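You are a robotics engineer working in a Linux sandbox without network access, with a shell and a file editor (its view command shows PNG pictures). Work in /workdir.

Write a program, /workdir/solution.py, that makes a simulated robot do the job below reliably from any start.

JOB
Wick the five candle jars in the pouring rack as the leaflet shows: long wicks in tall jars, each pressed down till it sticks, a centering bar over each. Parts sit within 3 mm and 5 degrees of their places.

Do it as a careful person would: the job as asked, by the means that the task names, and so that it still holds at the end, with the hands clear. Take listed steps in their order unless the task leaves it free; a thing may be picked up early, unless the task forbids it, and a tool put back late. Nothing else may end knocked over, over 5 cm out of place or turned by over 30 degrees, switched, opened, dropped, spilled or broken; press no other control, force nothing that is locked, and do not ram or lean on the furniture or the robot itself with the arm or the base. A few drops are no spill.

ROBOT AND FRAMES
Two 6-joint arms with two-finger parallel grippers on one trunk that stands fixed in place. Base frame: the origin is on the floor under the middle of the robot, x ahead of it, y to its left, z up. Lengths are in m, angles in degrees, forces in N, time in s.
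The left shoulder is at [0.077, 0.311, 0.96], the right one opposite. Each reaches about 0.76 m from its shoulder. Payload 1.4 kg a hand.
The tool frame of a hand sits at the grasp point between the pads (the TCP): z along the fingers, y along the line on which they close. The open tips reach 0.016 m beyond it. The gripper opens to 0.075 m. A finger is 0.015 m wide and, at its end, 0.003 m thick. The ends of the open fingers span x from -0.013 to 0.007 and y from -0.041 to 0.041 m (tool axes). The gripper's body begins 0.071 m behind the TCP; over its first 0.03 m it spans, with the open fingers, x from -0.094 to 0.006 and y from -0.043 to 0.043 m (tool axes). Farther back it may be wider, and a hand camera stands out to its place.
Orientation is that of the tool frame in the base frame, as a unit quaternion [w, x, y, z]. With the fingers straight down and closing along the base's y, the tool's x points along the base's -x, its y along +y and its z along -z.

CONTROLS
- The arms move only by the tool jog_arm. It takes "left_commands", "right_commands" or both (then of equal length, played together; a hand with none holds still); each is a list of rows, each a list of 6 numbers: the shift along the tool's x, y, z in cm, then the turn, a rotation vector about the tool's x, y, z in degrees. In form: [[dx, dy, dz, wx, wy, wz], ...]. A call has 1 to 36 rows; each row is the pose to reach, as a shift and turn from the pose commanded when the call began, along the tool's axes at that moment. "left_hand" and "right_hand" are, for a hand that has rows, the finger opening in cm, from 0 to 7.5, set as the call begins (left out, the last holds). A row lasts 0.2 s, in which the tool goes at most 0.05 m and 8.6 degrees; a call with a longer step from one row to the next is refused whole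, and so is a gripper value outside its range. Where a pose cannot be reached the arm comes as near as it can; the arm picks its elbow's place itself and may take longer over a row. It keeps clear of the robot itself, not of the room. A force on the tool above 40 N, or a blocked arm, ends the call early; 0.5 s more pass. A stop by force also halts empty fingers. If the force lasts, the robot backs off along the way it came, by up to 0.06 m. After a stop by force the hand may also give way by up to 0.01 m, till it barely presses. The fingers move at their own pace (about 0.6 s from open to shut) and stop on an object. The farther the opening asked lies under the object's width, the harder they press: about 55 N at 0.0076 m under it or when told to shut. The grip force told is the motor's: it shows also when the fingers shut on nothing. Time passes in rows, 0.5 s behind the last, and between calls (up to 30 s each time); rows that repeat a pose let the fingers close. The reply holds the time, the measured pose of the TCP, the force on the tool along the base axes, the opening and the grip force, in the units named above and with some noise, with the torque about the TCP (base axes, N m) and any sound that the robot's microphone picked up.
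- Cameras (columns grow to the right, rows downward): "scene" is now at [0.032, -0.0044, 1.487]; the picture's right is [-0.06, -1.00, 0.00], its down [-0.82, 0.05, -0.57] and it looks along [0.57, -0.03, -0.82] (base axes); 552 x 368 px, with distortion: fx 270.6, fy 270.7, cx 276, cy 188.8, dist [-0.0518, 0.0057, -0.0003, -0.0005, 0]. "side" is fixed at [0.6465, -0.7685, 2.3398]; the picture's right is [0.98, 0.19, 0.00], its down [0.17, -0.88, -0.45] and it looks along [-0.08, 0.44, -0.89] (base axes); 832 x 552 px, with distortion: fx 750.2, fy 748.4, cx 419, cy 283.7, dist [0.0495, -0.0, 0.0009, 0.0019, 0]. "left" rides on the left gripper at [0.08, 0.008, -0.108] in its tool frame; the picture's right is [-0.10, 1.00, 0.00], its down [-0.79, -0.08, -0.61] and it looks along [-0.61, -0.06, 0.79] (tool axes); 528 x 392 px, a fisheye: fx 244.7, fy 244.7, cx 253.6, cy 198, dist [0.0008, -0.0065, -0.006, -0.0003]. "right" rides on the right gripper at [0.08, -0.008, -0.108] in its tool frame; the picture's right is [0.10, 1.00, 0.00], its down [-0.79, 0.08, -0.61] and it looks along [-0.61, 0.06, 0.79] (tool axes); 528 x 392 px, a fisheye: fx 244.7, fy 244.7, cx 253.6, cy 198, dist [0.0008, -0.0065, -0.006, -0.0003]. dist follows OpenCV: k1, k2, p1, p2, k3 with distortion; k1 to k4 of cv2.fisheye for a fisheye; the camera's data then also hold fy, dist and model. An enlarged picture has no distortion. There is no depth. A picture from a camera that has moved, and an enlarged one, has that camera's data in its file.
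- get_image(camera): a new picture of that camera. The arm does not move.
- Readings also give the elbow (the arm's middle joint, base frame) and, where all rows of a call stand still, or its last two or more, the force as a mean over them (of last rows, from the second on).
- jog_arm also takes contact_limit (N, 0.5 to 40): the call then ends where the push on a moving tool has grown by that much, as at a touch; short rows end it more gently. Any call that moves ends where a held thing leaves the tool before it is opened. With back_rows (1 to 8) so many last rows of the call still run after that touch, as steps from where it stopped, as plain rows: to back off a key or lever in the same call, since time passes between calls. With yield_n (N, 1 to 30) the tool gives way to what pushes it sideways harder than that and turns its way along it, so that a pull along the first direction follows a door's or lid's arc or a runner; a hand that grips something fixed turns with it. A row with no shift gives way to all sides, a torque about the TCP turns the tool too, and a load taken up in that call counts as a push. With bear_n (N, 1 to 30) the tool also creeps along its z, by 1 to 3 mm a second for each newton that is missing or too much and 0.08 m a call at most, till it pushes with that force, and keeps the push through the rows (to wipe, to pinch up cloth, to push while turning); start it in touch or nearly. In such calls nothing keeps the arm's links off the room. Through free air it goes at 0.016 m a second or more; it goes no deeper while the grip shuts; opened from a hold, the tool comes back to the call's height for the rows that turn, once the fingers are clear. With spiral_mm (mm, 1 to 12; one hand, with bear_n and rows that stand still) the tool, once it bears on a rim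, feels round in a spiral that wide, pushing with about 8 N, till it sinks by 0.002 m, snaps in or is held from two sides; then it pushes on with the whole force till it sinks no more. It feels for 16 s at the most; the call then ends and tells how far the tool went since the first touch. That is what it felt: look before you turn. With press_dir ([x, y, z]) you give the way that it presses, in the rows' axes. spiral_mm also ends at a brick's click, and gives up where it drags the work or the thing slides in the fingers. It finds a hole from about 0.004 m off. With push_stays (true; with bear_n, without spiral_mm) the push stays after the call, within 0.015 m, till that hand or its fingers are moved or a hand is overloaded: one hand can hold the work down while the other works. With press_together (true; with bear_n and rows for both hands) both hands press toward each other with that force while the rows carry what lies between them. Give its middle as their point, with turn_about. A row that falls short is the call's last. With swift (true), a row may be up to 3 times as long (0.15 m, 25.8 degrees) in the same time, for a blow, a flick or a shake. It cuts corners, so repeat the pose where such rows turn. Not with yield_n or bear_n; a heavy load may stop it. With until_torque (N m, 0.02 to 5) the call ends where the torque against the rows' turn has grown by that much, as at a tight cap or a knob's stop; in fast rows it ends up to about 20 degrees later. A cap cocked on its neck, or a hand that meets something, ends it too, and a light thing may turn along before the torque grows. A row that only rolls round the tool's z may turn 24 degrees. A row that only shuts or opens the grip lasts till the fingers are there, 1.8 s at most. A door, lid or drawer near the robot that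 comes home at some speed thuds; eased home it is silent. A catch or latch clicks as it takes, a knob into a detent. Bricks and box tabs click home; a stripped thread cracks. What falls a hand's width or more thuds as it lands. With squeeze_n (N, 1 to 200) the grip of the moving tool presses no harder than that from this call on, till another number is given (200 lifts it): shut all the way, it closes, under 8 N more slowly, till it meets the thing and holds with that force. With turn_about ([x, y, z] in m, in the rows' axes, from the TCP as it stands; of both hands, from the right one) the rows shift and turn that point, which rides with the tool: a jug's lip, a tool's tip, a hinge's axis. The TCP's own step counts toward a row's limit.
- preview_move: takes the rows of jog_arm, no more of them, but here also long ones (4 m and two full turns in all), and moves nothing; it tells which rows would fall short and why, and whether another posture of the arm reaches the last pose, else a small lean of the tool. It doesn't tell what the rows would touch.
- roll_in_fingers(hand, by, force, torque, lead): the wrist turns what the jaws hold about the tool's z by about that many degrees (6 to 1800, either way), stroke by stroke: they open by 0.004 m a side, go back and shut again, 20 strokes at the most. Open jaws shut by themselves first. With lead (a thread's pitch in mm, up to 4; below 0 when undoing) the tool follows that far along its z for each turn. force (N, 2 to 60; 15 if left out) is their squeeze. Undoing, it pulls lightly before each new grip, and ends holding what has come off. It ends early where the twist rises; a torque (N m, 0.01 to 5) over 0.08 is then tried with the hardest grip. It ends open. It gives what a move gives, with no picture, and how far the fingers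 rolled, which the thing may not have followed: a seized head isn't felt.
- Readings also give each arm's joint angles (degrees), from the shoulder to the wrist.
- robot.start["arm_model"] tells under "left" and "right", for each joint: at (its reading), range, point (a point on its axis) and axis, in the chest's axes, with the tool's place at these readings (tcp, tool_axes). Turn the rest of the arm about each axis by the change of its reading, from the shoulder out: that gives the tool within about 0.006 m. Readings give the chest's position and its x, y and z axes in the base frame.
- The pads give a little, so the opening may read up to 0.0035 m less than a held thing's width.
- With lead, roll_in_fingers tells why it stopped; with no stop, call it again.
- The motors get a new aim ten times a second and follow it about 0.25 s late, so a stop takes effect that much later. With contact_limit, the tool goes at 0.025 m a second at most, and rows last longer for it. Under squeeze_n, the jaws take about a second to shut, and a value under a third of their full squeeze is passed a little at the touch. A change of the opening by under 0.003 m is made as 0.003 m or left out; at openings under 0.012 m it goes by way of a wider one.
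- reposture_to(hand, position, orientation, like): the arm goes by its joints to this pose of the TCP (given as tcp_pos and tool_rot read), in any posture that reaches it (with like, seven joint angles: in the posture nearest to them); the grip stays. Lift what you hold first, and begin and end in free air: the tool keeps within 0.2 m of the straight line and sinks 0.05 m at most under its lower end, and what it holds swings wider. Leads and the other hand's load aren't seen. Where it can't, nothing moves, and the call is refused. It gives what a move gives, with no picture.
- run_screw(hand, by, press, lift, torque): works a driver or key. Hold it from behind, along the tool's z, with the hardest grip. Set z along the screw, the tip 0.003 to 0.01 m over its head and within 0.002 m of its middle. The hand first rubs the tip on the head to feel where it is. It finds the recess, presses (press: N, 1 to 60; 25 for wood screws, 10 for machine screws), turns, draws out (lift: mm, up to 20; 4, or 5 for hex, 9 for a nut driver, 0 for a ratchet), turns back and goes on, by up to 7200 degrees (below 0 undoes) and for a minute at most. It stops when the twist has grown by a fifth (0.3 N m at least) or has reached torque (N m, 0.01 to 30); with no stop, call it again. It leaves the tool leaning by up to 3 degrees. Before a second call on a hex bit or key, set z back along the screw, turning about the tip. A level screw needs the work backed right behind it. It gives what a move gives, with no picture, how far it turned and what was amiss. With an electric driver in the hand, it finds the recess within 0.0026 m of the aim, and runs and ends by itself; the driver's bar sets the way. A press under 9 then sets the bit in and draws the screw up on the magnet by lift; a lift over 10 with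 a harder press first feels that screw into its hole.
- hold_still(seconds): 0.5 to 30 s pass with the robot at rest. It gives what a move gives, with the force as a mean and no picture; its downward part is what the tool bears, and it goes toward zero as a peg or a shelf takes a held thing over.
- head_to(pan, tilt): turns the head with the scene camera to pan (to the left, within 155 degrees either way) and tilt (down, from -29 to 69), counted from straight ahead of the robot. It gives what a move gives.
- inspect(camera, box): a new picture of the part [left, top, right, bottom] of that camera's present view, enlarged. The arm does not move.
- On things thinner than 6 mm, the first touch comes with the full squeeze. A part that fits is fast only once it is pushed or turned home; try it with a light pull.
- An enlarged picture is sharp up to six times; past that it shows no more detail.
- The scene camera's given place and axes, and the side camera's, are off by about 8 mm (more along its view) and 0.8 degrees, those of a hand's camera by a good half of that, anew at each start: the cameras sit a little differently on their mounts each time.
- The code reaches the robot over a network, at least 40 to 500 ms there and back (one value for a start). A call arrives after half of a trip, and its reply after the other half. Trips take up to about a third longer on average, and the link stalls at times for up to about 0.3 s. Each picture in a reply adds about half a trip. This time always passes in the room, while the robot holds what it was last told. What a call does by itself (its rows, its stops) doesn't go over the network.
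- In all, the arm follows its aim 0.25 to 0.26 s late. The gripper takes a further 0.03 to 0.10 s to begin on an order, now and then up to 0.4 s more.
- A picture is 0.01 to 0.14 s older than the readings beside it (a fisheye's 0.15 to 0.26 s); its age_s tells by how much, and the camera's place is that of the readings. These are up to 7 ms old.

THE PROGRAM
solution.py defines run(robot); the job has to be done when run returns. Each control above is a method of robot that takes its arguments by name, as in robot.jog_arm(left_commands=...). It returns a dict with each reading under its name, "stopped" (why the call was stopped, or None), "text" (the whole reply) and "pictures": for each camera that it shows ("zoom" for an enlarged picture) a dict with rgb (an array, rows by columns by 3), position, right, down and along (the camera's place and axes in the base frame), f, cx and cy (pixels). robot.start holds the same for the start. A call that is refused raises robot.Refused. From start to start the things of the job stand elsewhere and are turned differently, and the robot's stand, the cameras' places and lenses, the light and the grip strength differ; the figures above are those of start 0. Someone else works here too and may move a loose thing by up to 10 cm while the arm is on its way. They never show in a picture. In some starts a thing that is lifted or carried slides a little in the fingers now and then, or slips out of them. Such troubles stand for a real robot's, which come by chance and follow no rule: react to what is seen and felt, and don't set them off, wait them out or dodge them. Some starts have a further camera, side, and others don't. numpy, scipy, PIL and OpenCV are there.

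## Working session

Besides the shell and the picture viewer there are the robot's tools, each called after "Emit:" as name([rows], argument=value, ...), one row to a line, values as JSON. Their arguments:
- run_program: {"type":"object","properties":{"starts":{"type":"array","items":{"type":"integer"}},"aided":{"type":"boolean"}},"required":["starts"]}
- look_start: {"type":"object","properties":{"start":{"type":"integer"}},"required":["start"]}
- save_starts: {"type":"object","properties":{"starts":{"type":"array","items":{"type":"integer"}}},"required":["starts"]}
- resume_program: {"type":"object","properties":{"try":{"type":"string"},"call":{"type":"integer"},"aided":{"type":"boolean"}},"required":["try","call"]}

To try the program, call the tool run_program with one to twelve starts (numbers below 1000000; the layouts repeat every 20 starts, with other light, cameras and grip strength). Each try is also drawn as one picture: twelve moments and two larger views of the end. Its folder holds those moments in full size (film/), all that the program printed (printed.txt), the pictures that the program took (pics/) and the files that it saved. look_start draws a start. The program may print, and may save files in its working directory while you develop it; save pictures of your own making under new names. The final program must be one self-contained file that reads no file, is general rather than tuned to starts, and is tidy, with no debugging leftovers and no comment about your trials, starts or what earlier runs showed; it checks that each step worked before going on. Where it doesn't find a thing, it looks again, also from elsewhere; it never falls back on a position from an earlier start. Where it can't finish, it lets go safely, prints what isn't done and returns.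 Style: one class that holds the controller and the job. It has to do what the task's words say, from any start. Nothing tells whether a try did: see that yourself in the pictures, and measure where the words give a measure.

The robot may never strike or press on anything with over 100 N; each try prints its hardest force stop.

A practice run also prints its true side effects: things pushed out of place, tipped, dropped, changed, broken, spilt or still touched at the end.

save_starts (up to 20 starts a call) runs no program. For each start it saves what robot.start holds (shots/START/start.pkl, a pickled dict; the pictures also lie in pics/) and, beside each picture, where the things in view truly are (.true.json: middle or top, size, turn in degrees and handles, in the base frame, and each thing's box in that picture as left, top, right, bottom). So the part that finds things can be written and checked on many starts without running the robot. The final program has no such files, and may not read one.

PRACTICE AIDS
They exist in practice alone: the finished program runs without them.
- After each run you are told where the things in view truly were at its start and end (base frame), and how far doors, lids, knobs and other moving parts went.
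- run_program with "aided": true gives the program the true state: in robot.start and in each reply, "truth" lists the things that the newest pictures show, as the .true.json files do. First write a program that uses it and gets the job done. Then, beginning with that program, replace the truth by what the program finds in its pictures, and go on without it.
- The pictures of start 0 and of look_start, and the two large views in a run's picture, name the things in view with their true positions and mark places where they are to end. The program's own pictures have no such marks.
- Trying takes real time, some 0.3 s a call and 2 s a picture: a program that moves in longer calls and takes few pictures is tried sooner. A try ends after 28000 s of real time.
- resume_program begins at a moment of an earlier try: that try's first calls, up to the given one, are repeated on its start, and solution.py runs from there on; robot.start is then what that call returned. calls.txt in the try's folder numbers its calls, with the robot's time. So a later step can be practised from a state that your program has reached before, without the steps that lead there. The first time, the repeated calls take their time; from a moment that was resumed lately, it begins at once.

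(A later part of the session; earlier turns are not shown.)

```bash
    def park(self, hand):
        """Draw a hand back to its own side, well above everything."""
        side = 1 if hand == "left" else -1
        goal = tool_frame([0.29, side * 0.44, BOARD + 0.22], side * 20 * DEG, 0)
        if np.linalg.norm(self.where(hand)[:3, 3] - goal[:3, 3]) > 0.02:
            self.travel(hand, goal, make_way=False)

''')
span('e_move.py','        above, before = self.room_gaps(carry(tools, hand_corners(0.075))',None,'''        above, around = self.room_gaps(carry(tools, hand_corners(0.075)), target[0])
        free = np.minimum(np.minimum(above, around).min(1), hand_gaps(tools, 0.075, self.obstacles(), 0.03))
        return tools[free > 0.018]
''')
sub('e_move.py','raise Trouble(','raise RuntimeError(')
EOF
cat > src/f_find.py <<'EOF'

    # ------------------------------------------------------------ finding

    def look_over(self, hand, middle, half, distances):
        """A picture of a patch of the bench, from a side from which it wasn't seen before."""
        arm = self.arms[hand]
        patch = middle + np.array(list(itertools.product(*[np.linspace(-h, h, 5) for h in half], (0, 0.07))))
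        tools = self.vantages(hand, middle + UP * 0.02, distances, (0, 10, 20, 30), height=0.15)
        if not len(tools):
            return None
        cameras, tips = tools @ arm.mount, project(arm.lens, arm.mount, np.zeros(3))
        pixels = np.array([project(arm.lens, camera, patch) for camera in cameras])
        shown = (np.abs(pixels - [arm.lens["cx"], arm.lens["cy"]]) < LENS_FIELD).all(2) & (pixels[..., 1] < tips[1])
        sights = middle - cameras[:, :3, 3]
        distance, sights, novelty = np.linalg.norm(sights, axis=1), unit(sights), 0.7
        for spot, sight in self.looked_at:
            if np.linalg.norm(spot - middle) < 0.06:
                novelty = np.minimum(novelty, np.linalg.norm(sights - sight, axis=1))
        joints = self.joints_for(hand, np.r_[tools, self.where(hand)[None]])[0]
        scores = (4 * shown.mean(1) + 3 * novelty - 2 * distance - np.abs(np.arccos(-sights[:, 2]) - 28 * DEG)
                  - 0.1 * np.abs(joints[:-1] - joints[-1]).max(1))
        best = self.travel_to_best(hand, tools, scores)
        if best is None:
            return None
        self.looked_at.append((middle, sights[best]))
        self.set_opening(hand, 0.075)
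        return self.look(hand, patch)

    def hands_for(self, point):
        """Both hands, the nearer one first."""
        return HANDS if point[1] > 0 else HANDS[::-1]

    def scan(self, view, camera, part, pose, shifts, shrink):
        """How well a part's outline and colour fit as it is shifted over the bench, and its share in view."""
        seen = self.seen_edges(view, camera, part, pose, None)
        if len(seen.points) < 15:
            return np.zeros(len(shifts)), 0
        every, count = 1 + len(seen.points) // (60 if part.grips else 150), len(part.swatch)
        points = np.vstack([carry(pose, part.swatch), seen.points[::every]])
        moves = self.pixel_slopes(view, camera, pose, points)[:, :, :2].astype(np.float32)
        pixels = project(view.picture, camera, points)[:, None].astype(np.float32) + shifts @ moves.swapaxes(1, 2)
        colour = 0.3 + 0.7 * (off_colour(view, part, pixels[:count]) == 0).mean(0)
        return colour * outline_scores(view, pixels[count:], seen.normals[::every], shrink), seen.share

    def likely_poses(self, view, part, poses, shifts, shrink, count, allowed=lambda spots: 1):
        """The best-fitting of the given poses, each shifted over the bench; none close to a better one."""
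        camera, found, chosen = self.camera(view.hand)[0], [], []
        for pose in poses:
            scores, share = self.scan(view, camera, part, pose, shifts, shrink)
            middles = carry(pose, UP * part.height / 2) + np.pad(shifts, ((0, 0), (0, 1)))
            scores *= min(1, share + 0.3) * allowed(middles)
            for _ in range(3):
                best = scores.argmax()
                found.append((scores[best], middles[best], shifted(pose, [*shifts[best], 0])))
                scores[np.abs(shifts - shifts[best]).max(1) < 0.02] = 0
        for score, middle, pose in sorted(found, key=lambda option: -option[0]):
            if score > 0.12 and all(np.linalg.norm(middle - other) > 0.015 for other, _ in chosen):
                chosen.append((middle, pose))
                if len(chosen) == count:
                    break
        return [pose for _, pose in chosen]

    def spot_rack(self, hand, middle):
        """Look for the rack round a point of the bench and enter it. Tells whether it was found."""
        view = self.look_over(hand, middle, (0.16, 0.32), (0.42, 0.46, 0.5))
        if view is None:
            return False
        rack, camera = self.rack or new_part("rack"), self.camera(hand)[0]
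        poses = [level_frame(middle + [*shift, height], yaw * DEG) for shift in square_grid(0.12, 0.12)
                 for height in (-0.02, 0, 0.02) for yaw in range(0, 180, 3)]
        spread = np.diag(np.repeat([0.012, 2.5 * DEG], 3) ** 2)

        def best_fit(guesses):
            fits = [self.match(view, camera, rack, pose, spread, self.screens(but=rack)) for pose in guesses]
            return max(filter(None, fits), key=lambda fit: fit.quality * min(1, fit.share + 0.3), default=None)

        fit = best_fit(self.likely_poses(view, rack, poses, square_grid(0.06, 0.005), 4, 5))
        if fit is not None:     # the rings all look alike: try it shifted by whole rings as well
            fit = best_fit(fit.pose @ frame(ring_seat(index)) for index in range(5))
        if fit is None or fit.quality < FAIR_FIT - 0.03 * sum(map(bool, self.stations)):
            return False
        if self.rack is not None and fit.pose[:3, 0] @ self.where(rack)[:3, 0] < 0:
            fit.pose = fit.pose @ level_frame((0, 0, 0), np.pi)
        self.add_part(rack, level_frame([*fit.pose[:2, 3], BOARD], yaw_of(fit.pose)),
                      [0.05, 0.05, 0.2 * MM, 0.1 * DEG, 0.1 * DEG, 0.2])
        self.absorb(hand, rack, fit)
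        self.rack = rack
        return True

    def find_rack(self):
        """Look for the rack where it was last, or else straight ahead, and to both sides of that."""
        middle = np.array([0.52, 0, BOARD]) if self.rack is None else self.where(self.rack)[:3, 3]
        tries = itertools.product((0, -0.1, 0.1), HANDS[::-1])
        if not any(self.spot_rack(hand, middle + [-0.4 * abs(aside), aside, 0]) for aside, hand in tries):
            raise RuntimeError("the rack was not found")

    def study_rack(self, hand, count):
        """Look at the rack from widely differing postures, to learn the arm's errors."""
        arm, visited, missed = self.arms[hand], [], 0
        for number in range(count):
            seats = sorted(carry(self.where(self.rack), [ring_seat(index) for index in range(5)]),
                           key=lambda seat: np.linalg.norm(seat - arm.points[0]))
            tools = self.vantages(hand, seats[1 + number % 2], (0.3, 0.36), (-10, 5, 20, 35), height=0.17)
            joints = self.joints_for(hand, tools)[0] * [2, 1, 1, 1.5, 2, 0.6]
            if visited:
                scores = np.min([np.linalg.norm(joints - old, axis=1) for old in visited], axis=0)
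            else:
                scores = -np.abs(joints[:, 4:]).sum(1) - tools[:, 2, 2]
            best = self.travel_to_best(hand, tools, scores)
            if best is not None:
                visited.append(joints[best])
                missed = 0 if self.observe(hand, [self.rack])[0] else missed + 1
                if missed > 1:
                    self.find_rack()

    def find_board(self):
        """Find the board under the rack, from its edges in the pictures of both hands."""
        board, views = self.board or new_part("board"), []
        middle = np.array([*self.where(self.rack)[:2, 3], BOARD]) - [0.06, 0, 0]
        for hand, side in (("left", 1), ("right", -1)):
            view = self.look_over(hand, middle + [0, side * 0.24, 0], (0.22, 0.22), (0.42, 0.46, 0.5))
            if view is not None:
                views.append((view, self.camera(hand)[0]))
        shifts, best = square_grid(0.02, 0.002), (0.35, None)
        for shift, yaw in itertools.product(square_grid(0.12, 0.04), np.arange(-3, 3.1, 0.5) * DEG):
            pose = level_frame(middle + [*shift, 0], yaw)
            scores = sum(np.multiply(*self.scan(view, camera, board, pose, shifts, 2)) for view, camera in views)
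            best = max(best, (np.max(scores), shifted(pose, [*shifts[np.argmax(scores)], 0])),
                       key=lambda option: option[0])
        if best[1] is None:
            return False
        self.add_part(board, best[1], [2 * MM, 2 * MM, 0.1 * MM, 0.05 * DEG, 0.05 * DEG, 0.5 * DEG])
        self.board = board
        return True

    def edge_gap(self, points):
        """How far points lie inside the board's edge (below 0: outside)."""
        return (BOARD_HALF - np.abs(carry(inverse(self.where(self.board)), points)[..., :2])).min(-1)

    def claim_edges(self, view, parts):
        """Mark the edges of known parts in a view, so that they don't count for another part."""
        camera = self.camera(view.hand)[0]
        for part in parts:
            seen = self.seen_edges(view, camera, part, self.where(part), self.screens(but=part))
            along = seen.normals[:, ::-1] * [1, -1] * view.picture["f"] / 100
            ends = np.stack([seen.pixels - along, seen.pixels + along], axis=1)
            cv2.polylines(view.free, list(np.round(ends).astype(np.int32)), False, 0, 3)
        view.maps = {}

    def fit_guess(self, view, model, pose, propped):
        """Fit a part near a guessed pose. Unless `propped`, it lies flat or on the board's edge."""
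        camera, middle = self.camera(view.hand)[0], carry(pose, UP * model.height / 2)
        gap, sight = self.edge_gap(middle), unit(middle - camera[:3, 3])
        askew, flat = 8 * DEG < tilt_of(pose) < 60 * DEG, abs(gap) > 0.04 and not propped
        if flat and askew:
            return None
        foot = TABLE if gap < -0.01 or (askew and gap < 0.04) else BOARD - 0.004 * (gap < 0.01)
        pose = shifted(pose, sight / sight[2] * (foot + 0.012 * propped - carry(pose, model.skin)[:, 2].min()))
        spread = np.diag([2.5 * MM, 2.5 * MM, 1.2 * MM, 0.7 * DEG, 0.7 * DEG, 4 * DEG] if flat else
                         [4 * MM] * 3 + [6 * DEG] * 3) ** 2
        spread[:3, :3] += propped * np.outer(sight, sight) * 0.02 ** 2
        return self.match(view, camera, model, pose, spread, self.screens())

    def guesses(self, view, model, middle, effort):
        """Fits of a model in a view of the bench round `middle`.

        From an effort of 1 on it may have fallen over, from 2 on it may lie on other things.
        """
        margin = (0.0 if model.kind == "wick" else 0.1) + 0.06 * effort
        back = self.where(self.board)[0, 3] + BOARD_HALF[0] + (0.0 if model.kind == "wick" else 0.06)

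        def allowed(spots):
            return (self.edge_gap(spots) > -margin) & (spots[:, 0] < back + 0.02 * effort)

        fits = []
        for roll, yaws in attitudes(model.kind, effort > 0):
            poses = [resting(model, turn(UP * yaw * DEG) @ turn([roll * DEG, 0, 0]), middle + [*shift, 0])
                     for yaw in yaws for shift in square_grid(0.11, 0.11)]
            shrink = {"jar": 3, "bar": 2, "wick": 2 if roll else 1}[model.kind]
            shifts = square_grid(0.055, (1 + shrink) * 0.6 * MM)
            fits += [self.fit_guess(view, model, pose, effort > 1)
                     for pose in self.likely_poses(view, model, poses, shifts, shrink, 4 if roll else 7, allowed)]
        return list(filter(None, fits))

    def find_parts(self, view, models, middle, effort):
        """Enter the new parts that a view shows, each after a closer look."""
        hand, camera = view.hand, self.camera(view.hand)[0]
        self.claim_edges(view, self.parts)
        fits = sum((self.guesses(view, model, middle, effort) for model in models), [])
        for _ in range(12):
            fits = sorted((fit for fit in fits if merit(view, fit) > 0.42), key=lambda fit: -merit(view, fit))
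            if not fits:
                break
            sights = unit(np.array([carry(fit.pose, fit.part.swatch).mean(0) for fit in fits]) - camera[:3, 3])
            same = np.linalg.norm(sights - sights[0], axis=1) < 3 * DEG
            rivals = [(fit, model) for fit in list(itertools.compress(fits, same))[:6]
                      for model in (self.models["wick"] if fit.part.kind == "wick" else [fit.part])]
            fits = list(itertools.compress(fits, ~same))
            close = self.look(hand, np.vstack([carry(fit.pose, model.skin) for fit, model in rivals]))
            self.claim_edges(close, self.parts)
            rivals = [self.refine(close, self.camera(hand)[0], model, fit.pose, fit.expected, fit.spread, 7,
                                  self.screens()) for fit, model in rivals]
            best = max((fit for fit in rivals if fit and merit(close, fit) > 0.45),
                       key=lambda fit: evidence(close, fit), default=None)
            if best is not None and merit(close, best) > 0.52:
                self.claim_edges(view, [self.enter(hand, best, merit(close, best))])

    def enter(self, hand, fit, belief):
        """Enter a newly found part."""
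        part = copy.copy(fit.part)
        part.belief = belief
        self.add_part(part, fit.pose, 2 * np.sqrt(np.diag(fit.spread)))
        self.absorb(hand, part, fit)
        self.rest_on_bench(part)
        if part.round:          # its spin is free: set it so that its y axis is level
            level = inverse(part.pose)[:2, 2]
            part.pose = part.pose @ level_frame((0, 0, 0), np.arctan2(level[1], level[0]))
        return part

    def lose(self, part):
        """Forget a part that is not where it was, and note where to look for it."""
        self.leads.append(np.array([*self.where(part)[:2, 3], BOARD]))
        self.parts = [known for known in self.parts if known is not part]

    def loose_parts(self):
        return [part for part in self.parts if part.kind in KINDS and part.parent is None]

    def lacking(self):
        """The models of which fewer parts are known than the job takes."""
        short_of = self.wanted - Counter(part.name for part in self.parts)
        return [model for kind in KINDS for model in self.models[kind] if short_of[model.name]]

    def tiles(self):
        """The middles of patches that cover the board and its surroundings, right side first."""
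        spots = [(-1, -3), (1, -3), (1, -1), (-1, -1), (-1, 1), (1, 1), (1, 3), (-1, 3)]
        return list(carry(self.where(self.board), [(0.115 * x, 0.11 * y, 0) for x, y in spots]))

    def search_patch(self, middle, models, effort):
        """Check on the known parts in a patch of the bench, and enter new ones."""
        views = (self.look_over(hand, middle, (0.15, 0.15), (0.36, 0.42)) for hand in self.hands_for(middle))
        view = next(filter(None, views), None)
        if view is None:
            return
        self.track(view, self.rack)
        for part in self.loose_parts():
            found = self.track(view, part)
            if found is False and self.observe(view.hand, [part], wide=True)[0] is False:
                self.lose(part)
            elif found and effort and part.kind == "wick" and any(model.kind == "wick" for model in models):
                self.check_length(view.hand, part)
        self.find_parts(view, models, middle, effort)

    def search(self):
        """Look for what is missing: round its last place first, then everywhere, from ever new sides."""
        for effort in (1, 1, 2):
            places = self.leads[-3:] + sorted(self.tiles(), key=lambda tile: min(
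                (np.linalg.norm(tile - lead) for lead in self.leads), default=0))
            for middle in places:
                if self.lacking():
                    self.search_patch(middle, self.lacking(), effort)
        for model in self.lacking():
            print(f"a {model.name} was not found")
        self.wanted &= Counter(part.name for part in self.parts)
        self.leads = []

    def confirm(self, parts, times):
        """Look at some parts from new sides; tell for each whether it is there.

        It goes on till each has been found that many times, four looks at the most.
        """
        middle, votes = self.where(parts[-1])[:3, 3], np.zeros(len(parts))
        for hand in self.hands_for(middle) * 2:
            view = self.look_over(hand, middle, (0.045, 0.045), (0.3, 0.36))
            if view is not None:
                votes += [{True: 1, None: 0, False: -0.6}[self.track(view, part, wide=True)] for part in parts]
            if votes.min() >= times:
                break
        return votes > 0

    def survey(self):
        """Find the rack, learn the arms' errors on it, and find the board and the parts."""
        for hand in HANDS:
            if not self.calibrate_camera(hand):
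                self.park(hand)
                self.calibrate_camera(hand)
        self.park("left")
        self.find_rack()
        for hand in HANDS[::-1]:
            self.study_rack(hand, 6)
        if not any(self.find_board() for _ in range(3)):
            raise RuntimeError("the board was not found")
        for middle in self.tiles():
            self.search_patch(middle, sum(self.models.values(), []), 0)
EOF
python3 - <<'EOF'
import sys;sys.path[:0]=['dev']
from edit import *
sub('g_plan.py','''        above, before = self.room_gaps(carry(flat[index], corners), pose[0, 3])''','''        above, around = self.room_gaps(carry(flat[index], corners), pose[0, 3])''')
sub('g_plan.py','before.min(1) + 0.005)','around.min(1))')
sub('g_plan.py','''        cost = cost.reshape(options.shape[:2])
''','''        for side, tool in self.mishaps:
            change = np.abs(flat - tool)[:, :3]
            cost += 1.5 * (side == hand) * (change[..., :3].max((1, 2)) < 0.4) * (change[..., 3].max(1) < 0.03)
        cost = cost.reshape(options.shape[:2])
''')
span('g_plan.py','    @staticmethod\n    def best_move','    def free_spots','''    @staticmethod
    def best_move(part, first, second):
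        """The cheapest way to take a part with one of the first holds to one of the second."""
        (hand, number), total = min(((key, first[key][0] + second[key][0] + part.grips[key[1]].cost)
                                     for key in first), key=lambda option: option[1].min())
        best = total.argmin()
        return SimpleNamespace(part=part, cost=total[best], hand=hand, width=part.grips[number].width,
                               tool=first[hand, number][1][best], stop=None)

''')
span('g_plan.py','    def laid_down(',None,'''    def laid_down(self, part, attitude):
        """Poses in which a part could be put down on the board, turned as `attitude`."""
        upright = attitude[2, 2] > 0.999
        yaws = [0] if upright and part.round else np.arange(0, 180 if upright else 360, 22.5) * DEG
        return [resting(part, turn(UP * yaw) @ attitude, spot) for spot in self.free_spots(part, 5) for yaw in yaws]

    def plan_stop(self, part, there=None):
        """The cheapest move of a part to a free place on the board, on its way to one of the holds `there`.

        It is put down upright, or on its side if it lies upside down.
        """
        here, moves = self.holds(part, self.where(part), PICK_RISE), []
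        for stop in self.laid_down(part, turn([np.pi / 2 * (tilt_of(self.where(part)) > 135 * DEG), 0, 0])):
            halfway = self.holds(part, stop, PICK_RISE)
            move = self.best_move(part, here, halfway)
            move.cost += STOP_COST + (min(self.best_move(part, halfway, there).cost, 12) if there else 0)
            move.stop = stop
            moves.append(move)
        return min(moves, key=lambda move: move.cost)

    def plan_move(self, kind, station):
        """The next move that brings a part to a station: straight there, or to the board first.

        If there is none, the move takes the nearest other part out of the way.
        """
        goal, rise = self.place_of(kind, station), self.way_in(kind, station) + 0.02
        parts = self.spares(kind, station)
        parts = [part for part in parts if self.has_entered(part, station)] or parts
        ends = [self.holds(part, goal, rise) for part in parts]
        moves = [self.best_move(part, self.holds(part, self.where(part), PICK_RISE), there)
                 for part, there in zip(parts, ends)]

        def doubt(move):
            return move.cost + 20 * max(0.62 - move.part.belief, 0)

        reachable = any(np.isfinite(cost).any() for cost, _ in ends[0].values())
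        for part, there in zip(parts, ends):
            if reachable and min(move.cost for move in moves) > STOP_COST + 1 + 2 * (len(moves) > len(parts)):
                moves.append(self.plan_stop(part, there))
        best = min(moves, key=doubt)
        if np.isfinite(best.cost):
            return best
        place = (self.where(best.part) if reachable else goal)[:3, 3]
        for part in sorted(self.loose_parts(), key=lambda part: np.linalg.norm(self.where(part)[:3, 3] - place))[:3]:
            if part is not best.part and np.isfinite((move := self.plan_stop(part)).cost):
                return move
        raise RuntimeError(f"no hand can bring a {best.part.name} to its place")

    def spares(self, kind, station):
        """The loose parts that would do for a station."""
        return [part for part in self.loose_parts() if part.name == name_of(kind, LEAFLET_ORDER[station])]

    @staticmethod
    def seat(kind, station):
        """Where a part of this kind belongs, in the frame of the rack."""
        height = {"jar": 0, "wick": RECESS_FLOOR, "bar": JAR_HEIGHT[LEAFLET_ORDER[station]] - BAR_UNDERSIDE}
        return level_frame(ring_seat(station) + UP * (RACK_PLATE + height[kind]), np.pi / 2)

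    @staticmethod
    def way_in(kind, station):
        """How far a part goes down from where it first meets its seat."""
        size = LEAFLET_ORDER[station]
        return {"jar": RING_TOP - RACK_PLATE, "wick": JAR_HEIGHT[size] - RECESS_FLOOR,
                "bar": WICK_HEIGHT[size] + RECESS_FLOOR - JAR_HEIGHT[size]}[kind]

    def place_of(self, kind, station, rise=0.0):
        """The world pose of a part that is `rise` above its seat, going by what carries it."""
        pose, placed = shifted(self.where(self.rack) @ self.seat(kind, station), UP * rise), self.stations[station]
        if kind == "wick":
            pose[:2, 3] = self.where(placed["jar"])[:2, 3]
        if kind == "bar":
            wick = self.where(placed["wick"])
            along = min(pose[2, 3] + BAR_UNDERSIDE - wick[2, 3], placed["wick"].height)
            pose[:2, 3] = carry(wick, UP * along)[:2]
        return pose

    def seat_error(self, part, station):
        """How far a part is shifted, and turned, from its place at a station."""
        seat = self.where(self.rack) @ self.seat(part.kind, station)
        return extent(twist_between(seat @ nearest_spin(part, inverse(seat) @ self.where(part)), self.where(part)))

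    def has_entered(self, part, station):
        """Whether a part is so near its place at a station that it needn't be lifted again."""
        return all(self.seat_error(part, station) < (6 * MM, 25 * DEG if part.kind == "bar" else 6 * DEG))
''')
sub('a_head.py','''def attitudes(kind, fallen):''','''def nearest_spin(part, pose):
    """The turn about its axis, of those that leave a part looking the same, that is nearest to a pose's."""
    yaw = yaw_of(pose)
    return level_frame((0, 0, 0), yaw if part.round else np.pi * round(yaw / np.pi))


def attitudes(kind, fallen):''')
EOF
cat > src/h_handle.py <<'EOF'

    # ------------------------------------------------------------ handling

    def pick(self, move):
        """Grip a part as planned. Returns False if it is not quite as the plan took it to be."""
        hand, part, arm = move.hand, move.part, self.arms[move.hand]
        planned, name = self.where(part), part.name
        hold, up = inverse(planned) @ move.tool, way_out(move.tool)
        self.attempt = (hand, move.tool)
        self.set_opening(hand, move.width + OPEN_BY)
        self.travel(hand, shifted(move.tool, up * PICK_RISE))
        for rise, within in ((PICK_RISE / 2, 1.5 * MM), (0, 1.2 * MM), (0, 0.8 * MM)):
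            first = rise > 0
            view = self.check_length(hand, part) if first and part.kind == "wick" else self.look(hand, self.outline_of(part))
            found = self.track(view, part, wide=True)
            if found is False:
                self.lose(part)
                raise RuntimeError(f"the {part.name} is not where it was")
            if found is None and first:
                raise RuntimeError(f"the {part.name} can't be seen from the {hand} hand")
            if part.name != name or any(extent(twist_between(planned, self.where(part))) > (8 * MM, 5 * DEG)):
                self.back_off(hand)
                return False
            self.align(hand, shifted(self.where(part) @ hold, up * rise), within, 3 * MM if first else 1.5 * within)
        self.set_opening(hand, 0, squeeze_n=40)
        if not max(move.width - 4 * MM, 0.6 * MM) < arm.opening < move.width + 2 * MM:
            self.set_opening(hand, move.width + OPEN_BY)
            raise RuntimeError(f"the fingers missed the {part.name}")
        self.attach(part, hand)
        self.loosen(part, np.repeat([0.7 * MM, 1.5 * DEG], 3))
        arm.holding, arm.held_width = part, arm.opening
        return True

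    def lift(self, hand):
        """Raise the held part clear of what stands close by, and see how it sits in the hand."""
        arm = self.arms[hand]
        skin, others = self.outline_of(arm.holding), self.obstacles()
        near = cKDTree(skin[:, :2]).query(others[:, :2])[0] < 0.02
        rise = max(0.025, others[near, 2].max(initial=0) - skin[:, 2].min() + 0.015)
        arm.trim[2] = 0
        self.steer(hand, self.within_reach(hand, shifted(self.where(hand)[None], UP * rise))[0], pace=0.008)
        self.observe(hand, [arm.holding], wide=True)

    def release(self, hand):
        """Take the load off the hand, open it and draw it away."""
        arm = self.arms[hand]
        part, tool = arm.holding, self.where(hand)
        self.attach(part, None)
        self.loosen(part, np.repeat([0.7 * MM, 1.0 * DEG], 3))
        arm.holding = None
        self.steer(hand, tool, push=0.4)
        self.set_opening(hand, arm.held_width + OPEN_BY + MM)
        self.back_off(hand)

    def tool_for(self, hand, pose, rise):
        """The best tool pose in which a hand can bring what it holds to `pose`, and its cost."""
        arm = self.arms[hand]
        cost, tools = self.rate_holds(hand, arm.holding, pose, inverse(arm.holding.pose)[None],
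                                      arm.held_width + OPEN_BY, rise, self.obstacles())
        return cost[0], tools[0]

    def new_task(self, hand, seat, supports=()):
        """The task of lowering the held part onto `supports`; `seat` gives its pose at a height above them."""
        part = self.arms[hand].holding
        task = SimpleNamespace(hand=hand, part=part, seat=seat, supports=list(supports), eyes=[hand],
                               spin=nearest_spin(part, inverse(seat(0)) @ self.where(part)))
        task.rise = self.risen(task)
        return task

    def aim(self, task, rise):
        return task.seat(rise) @ task.spin @ inverse(task.part.pose)

    def risen(self, task):
        return self.where(task.part)[2, 3] - task.seat(0)[2, 3]

    def watch(self, task):
        """Look at the part and at what is to carry it, with each camera that sees them."""
        things = task.supports + [task.part]
        points = np.vstack([carry(task.seat(0), RING_ZONE) if thing is self.rack else self.outline_of(thing)
                            for thing in things])
        found = [self.observe(eye, things, points, wide=True) for eye in task.eyes]
        for thing, results in zip(things, zip(*found)):
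            if False in results and True not in results:
                if thing is task.part and thing.parent is None:
                    self.lose(thing)
                raise RuntimeError(f"the {thing.name} is not as it should be")

    def bring(self, task, rise):
        """Carry the held part to `rise` above its seat; again, if it has slid in the fingers."""
        hand = task.hand
        for _ in range(3):
            cost, tool = self.tool_for(hand, task.seat(0), rise)
            if not np.isfinite(cost):
                break
            self.attempt = (hand, tool)
            task.spin, task.rise = inverse(task.seat(0)) @ tool @ task.part.pose, rise
            self.travel(hand, self.aim(task, rise))
            self.watch(task)
            if all(extent(twist_between(self.where(hand), self.aim(task, rise))) < (0.012, 5 * DEG)):
                return
        raise RuntimeError(f"the {task.part.name} can't be put down as it is held")

    def sink(self, task, target, step, within):
        """Lower the held part till it is `target` above its seat. Returns False if it is stopped before.

        The soft arm moves evenly only one way, so it is never raised here, only steered sideways.
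        """
        moved_at, last = task.rise, self.risen(task)
        while (risen := self.risen(task)) > target + 0.7 * MM:
            if risen < last - 0.7 * MM:
                moved_at, last = task.rise, risen
            if task.rise < min(moved_at - 0.008, risen - 0.007):
                return False
            task.rise -= np.clip(risen - target, MM, step)
            for _ in range(3):
                self.steer(task.hand, self.aim(task, task.rise), pace=0.005, rest=1)
                miss = twist_between(self.where(task.part), task.seat(task.rise) @ task.spin)
                self.trim_by(task.hand, miss, [0.45, 0.45, 0, 0.3, 0.3, 0.3])
                if np.linalg.norm(miss[:2]) < within:
                    break
        return True

    def touch_down(self, task):
        """Lower the held part till it rests."""
        self.sink(task, -0.015, 0.004, 4 * MM)

    def put_down(self, hand, pose):
        """Put the held part on the board."""
        task = self.new_task(hand, lambda rise: shifted(pose, UP * rise))
        self.bring(task, 0.02)
        self.touch_down(task)
        self.release(hand)
        self.watch(task)
        self.rest_on_bench(task.part)

    def post_watch(self, task, height):
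        """Have the free hand look from the side at the part as it comes `height` above its seat."""
        hand, middle = OTHER[task.hand], task.seat(height)[:3, 3]
        radius = JAR_RADIUS + 0.002 if task.part.kind == "jar" else 0.004
        points = np.vstack([circle_edge(radius, z, 8, middle=middle)[:, :3] for z in (0.002, 0.008, 0.014)])
        tools = self.vantages(hand, points.mean(0), (0.27, 0.33, 0.4), (20, 35, 50, 60))
        if len(tools):
            busy = [self.aim(task, rise) for rise in (0, max(height + 0.02, PICK_RISE))]
            tools = tools[self.gap_to_other_arm(hand, tools, busy) > 0.035]
        if len(tools):
            hidden, eyes = self.screens(), (tools @ self.arms[hand].mount)[:, :3, 3]
            aside = unit(np.cross(UP, middle - self.camera(task.hand)[0][:3, 3]))
            scores = (np.abs(unit(middle - eyes) @ aside) - 1.5 * np.linalg.norm(middle - eyes, axis=1)
                      - 2 * np.array([hidden(eye, points).mean() for eye in eyes]))
            for tool in tools[np.argsort(-scores)[:8]]:
                legs = self.plan_path(hand, tool)
                if legs and self.gap_to_other_arm(hand, sum(legs, [])[::3]).min() > 0.02:
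                    self.run_legs(hand, legs)
                    self.set_opening(hand, 0.075)
                    task.eyes.insert(0, hand)
                    self.watch(task)
                    return

    def bear_down(self, task, forces):
        """Press the held part down with each of the forces in turn, till it snaps in; then let up."""
        hand, arm, tool = task.hand, self.arms[task.hand], self.aim(task, 0)
        way = [nudged(self.command_for(hand, tool, 0.5), arm.trim)]
        self.follow(hand, between(arm.command, way[0], 0.007, 2 * DEG))
        task.rise = 0
        for force in forces:
            rows = between(way[-1], nudged(self.command_for(hand, tool, force), arm.trim), 0.007, 2 * DEG)
            way += rows
            if self.jog(hand, rows + rows[-1:] * 2):
                self.check_grip(hand)
                return
            if "snap" in self.reply["text"] or self.risen(task) < -0.02:
                break
        self.follow(hand, way[::-2] + way[:1])

    def sticks(self, task, station):
        """Pull lightly at the held wick, and tell whether its jar comes along."""
        hand, arm, jar, tool = task.hand, self.arms[task.hand], self.stations[station]["jar"], self.aim(task, 0)
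        for pull in np.arange(0.4, 40, 0.4):
            self.steer(hand, tool, -pull, rest=1)
            if self.risen(task) > 4 * MM:
                break
        if pull > 6:            # after a stop by force, the arm's command was not where it was taken to be
            arm.command = self.command_for(hand, self.where(hand), -jar.weight - 0.5)
        self.loosen(jar, [0.7 * MM, 0.7 * MM, 4 * MM, DEG, DEG, 0])
        self.watch(task)
        task.rise = self.risen(task)
        stuck = self.where(jar)[2, 3] - self.place_of("jar", station)[2, 3] > task.rise / 2
        self.touch_down(task)
        self.loosen(jar, [0.7 * MM, 0.7 * MM, 10 * MM, DEG, DEG, 0])
        self.register(jar, station)
        return stuck

    def insert(self, hand, station):
        """Put the held part in its place at a station."""
        part, placed = self.arms[hand].holding, self.stations[station]
        kind, depth = part.kind, self.way_in(part.kind, station)
        mouth = JAR_FLOOR - RECESS_FLOOR if kind == "wick" else depth      # where the way gets narrow
        task = self.new_task(hand, lambda rise: self.place_of(kind, station, rise), placed.values() or [self.rack])
        if not self.has_entered(part, station):
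            self.lift(hand)
            self.doubted = station
            self.bring(task, depth + 0.018)
        self.post_watch(task, depth)
        for attempt in range(4):
            if self.sink(task, mouth + 0.007, 0.01, 1.5 * MM):
                self.watch(task)
                if self.sink(task, mouth - 0.005, 1.5 * MM, 0.6 * MM):
                    self.touch_down(task)
            if kind == "bar" and self.risen(task) < depth / 2:
                mouth = BAR_UNDERSIDE       # it is on the wick: only its feet can still catch
            if kind == "wick" and self.risen(task) < 6 * MM:
                self.bear_down(task, PRESS_FORCES)
                if self.sticks(task, station):
                    break
            elif kind != "wick":
                if 1.2 * MM < self.risen(task) and mouth < 0.015:
                    self.bear_down(task, [2.5 + 1.5 * attempt])
                if self.risen(task) < 2 * MM:
                    break
            task.rise = max(mouth, self.risen(task)) + 0.018
            self.steer(hand, self.aim(task, task.rise), pace=0.006)
        else:
            raise RuntimeError(f"the {part.name} doesn't go into its place")
        self.release(hand)
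        self.loosen(self.rack, [0.3 * MM, 0.3 * MM, 0, 0, 0, 0.1 * DEG])
        self.watch(task)
        if not self.sits_well(part, station):
            raise RuntimeError(f"the {part.name} doesn't sit well")
        self.register(part, station)
        self.doubted = None

    def sits_well(self, part, station):
        return all(self.seat_error(part, station) < (2.5 * MM, 3.5 * DEG))

    def register(self, part, station):
        """Note that a part is in its place, where it can hardly move any more."""
        placed = self.stations[station]
        support, seat = self.rack, self.seat(part.kind, station)
        if part.kind == "wick":
            support, seat = placed["jar"], frame(UP * RECESS_FLOOR)
        aside, tilt, part.play = {"jar": (0.35 * MM, 0.15 * DEG, (MM, 1.5 * DEG)),
                                  "wick": (0.35 * MM, 0.7 * DEG, (0.3 * MM, 0.7 * DEG)),
                                  "bar": (1.5 * MM, 0.7 * DEG, NUDGE)}[part.kind]
        self.attach(part, support)
        self.constrain(part, support, seat @ nearest_spin(part, inverse(seat) @ part.pose),
                       [aside, aside, 0.3 * MM, tilt, tilt, 10])
        placed[part.kind] = part
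EOF
cat > src/i_job.py <<'EOF'

    # ------------------------------------------------------------ the job

    def fill(self, kind, station):
        """Bring a part to its place at a station, by way of the board where it needs another grip."""
        for _ in range(6):
            if not self.spares(kind, station):
                return
            move = self.plan_move(kind, station)
            if self.pick(move):
                if move.stop is None:
                    self.insert(move.hand, station)
                    print(f"the {move.part.name} is in place at ring {station + 1}")
                    return
                self.lift(move.hand)
                self.put_down(move.hand, move.stop)
        raise RuntimeError(f"no {kind} got to ring {station + 1}")

    def empty_hand(self, hand):
        """Leave a held part in the seat that it has entered, or else put it on the board."""
        part = self.arms[hand].holding
        if not any(self.has_entered(part, station) for station in range(5)):
            self.lift(hand)
            for attitude in (np.eye(3), self.where(part)[:3, :3]):
                cost, pose = min(((self.tool_for(hand, pose, 0.02)[0], pose) for pose in self.laid_down(part, attitude)),
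                                 key=lambda option: option[0])
                if np.isfinite(cost) and self.failures["put down"] < 3:
                    self.failures["put down"] += 1
                    self.put_down(hand, pose)
                    self.failures["put down"] = 0
                    return
            pose = resting(part, self.where(part)[:3, :3], np.array([*self.where(part)[:2, 3], BOARD]))
            self.touch_down(self.new_task(hand, lambda rise: shifted(pose, UP * rise)))
        self.failures["put down"] = 0
        self.release(hand)

    def trace_fall(self):
        """See whether a part that slipped over its station has dropped into it; else it is lost."""
        part, self.fallen = self.fallen, None
        for station, placed in enumerate(self.stations):
            if len(placed) == KINDS.index(part.kind):
                seat, pose = self.place_of(part.kind, station), self.where(part)
                if np.linalg.norm((seat - pose)[:2, 3]) < 0.025:
                    self.add_part(part, seat @ level_frame((0, 0, 0), yaw_of(inverse(seat) @ pose)),
                                  [4 * MM, 4 * MM, 3 * MM, 7 * DEG, 7 * DEG, 7 * DEG])
                    if self.confirm([part], 2)[0]:
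                        return
        self.lose(part)

    def check_station(self, station):
        """Look whether all at a station is still in its place; what isn't has to be done again."""
        placed = self.stations[station]
        things = [self.rack, *placed.values()]
        found = self.confirm(things, 1)
        if not found[0]:
            self.find_rack()
            found = self.confirm(things, 1)
        fine = True
        for part, there in zip(things[1:], found[1:]):
            covered = part.kind != "bar" and "bar" in placed and found[-1]
            fine = fine and (there or covered) and self.sits_well(part, station)
            if not fine:
                print(f"the {part.name} at ring {station + 1} is out of place")
                self.attach(placed.pop(part.kind), None)
                part.play = NUDGE
                if not there:
                    self.lose(part)
        return fine

    def put_right(self):
        """After a mishap: empty the hands, and find out where everything is."""
        for hand in HANDS:
            if self.arms[hand].holding is not None:
                self.empty_hand(hand)
        if self.attempt is not None:
            hand, self.attempt = self.attempt[0], None
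            self.back_off(hand)
        if self.fallen is not None:
            self.trace_fall()
        if self.doubted is not None:
            self.check_station(self.doubted)
            self.doubted = None
        self.search()

    def next_step(self):
        """The kind and station of the next part to place, or None."""
        for (number, kind), station in itertools.product(enumerate(KINDS), STATION_ORDER):
            if (len(self.stations[station]) == number and self.failures[kind, station] < PATIENCE
                    and self.spares(kind, station)):
                return kind, station
        return None

    def work(self):
        """Take step after step, till all is in place and checked or nothing more can be done."""
        surveyed = False
        while self.failures[None] < 2 * PATIENCE:
            step = None
            try:
                if not surveyed:
                    self.survey()
                    surveyed = True
                self.put_right()
                step = self.next_step()
                if step is not None:
                    self.fill(*step)
                    self.attempt = None
                elif all([self.check_station(station) for station in range(5)]):
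                    return
                else:
                    self.failures[None] += 2
            except (RuntimeError, ValueError, self.robot.Refused) as error:
                self.note_failure(step, error, 1 if surveyed else 5)

    def note_failure(self, step, error, weight):
        print(error)
        self.failures[step] += weight
        if self.attempt is not None:
            self.mishaps.append(self.attempt)

    def finish(self):
        """Let go, clear the hands, and tell what isn't done."""
        for hand, _ in itertools.product(HANDS, range(4)):
            try:
                if self.arms[hand].holding is not None:
                    self.empty_hand(hand)
                self.park(hand)
            except (RuntimeError, ValueError, self.robot.Refused) as error:
                print(error)
        undone = [f"{kind} at ring {station + 1}" for kind in KINDS
                  for station, placed in enumerate(self.stations) if kind not in placed]
        print("Not done: " + ", ".join(undone) if undone else "All five jars are wicked and have their bars.")


def run(robot):
    wicker = CandleWicker(robot)
    wicker.work()
    wicker.finish()
EOF
bash dev/mk.sh; python3 dev/names.py main.py; wc main.py
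```

```text
      2        TEXT heard: snap
  2114  12949 110108 main.py
```

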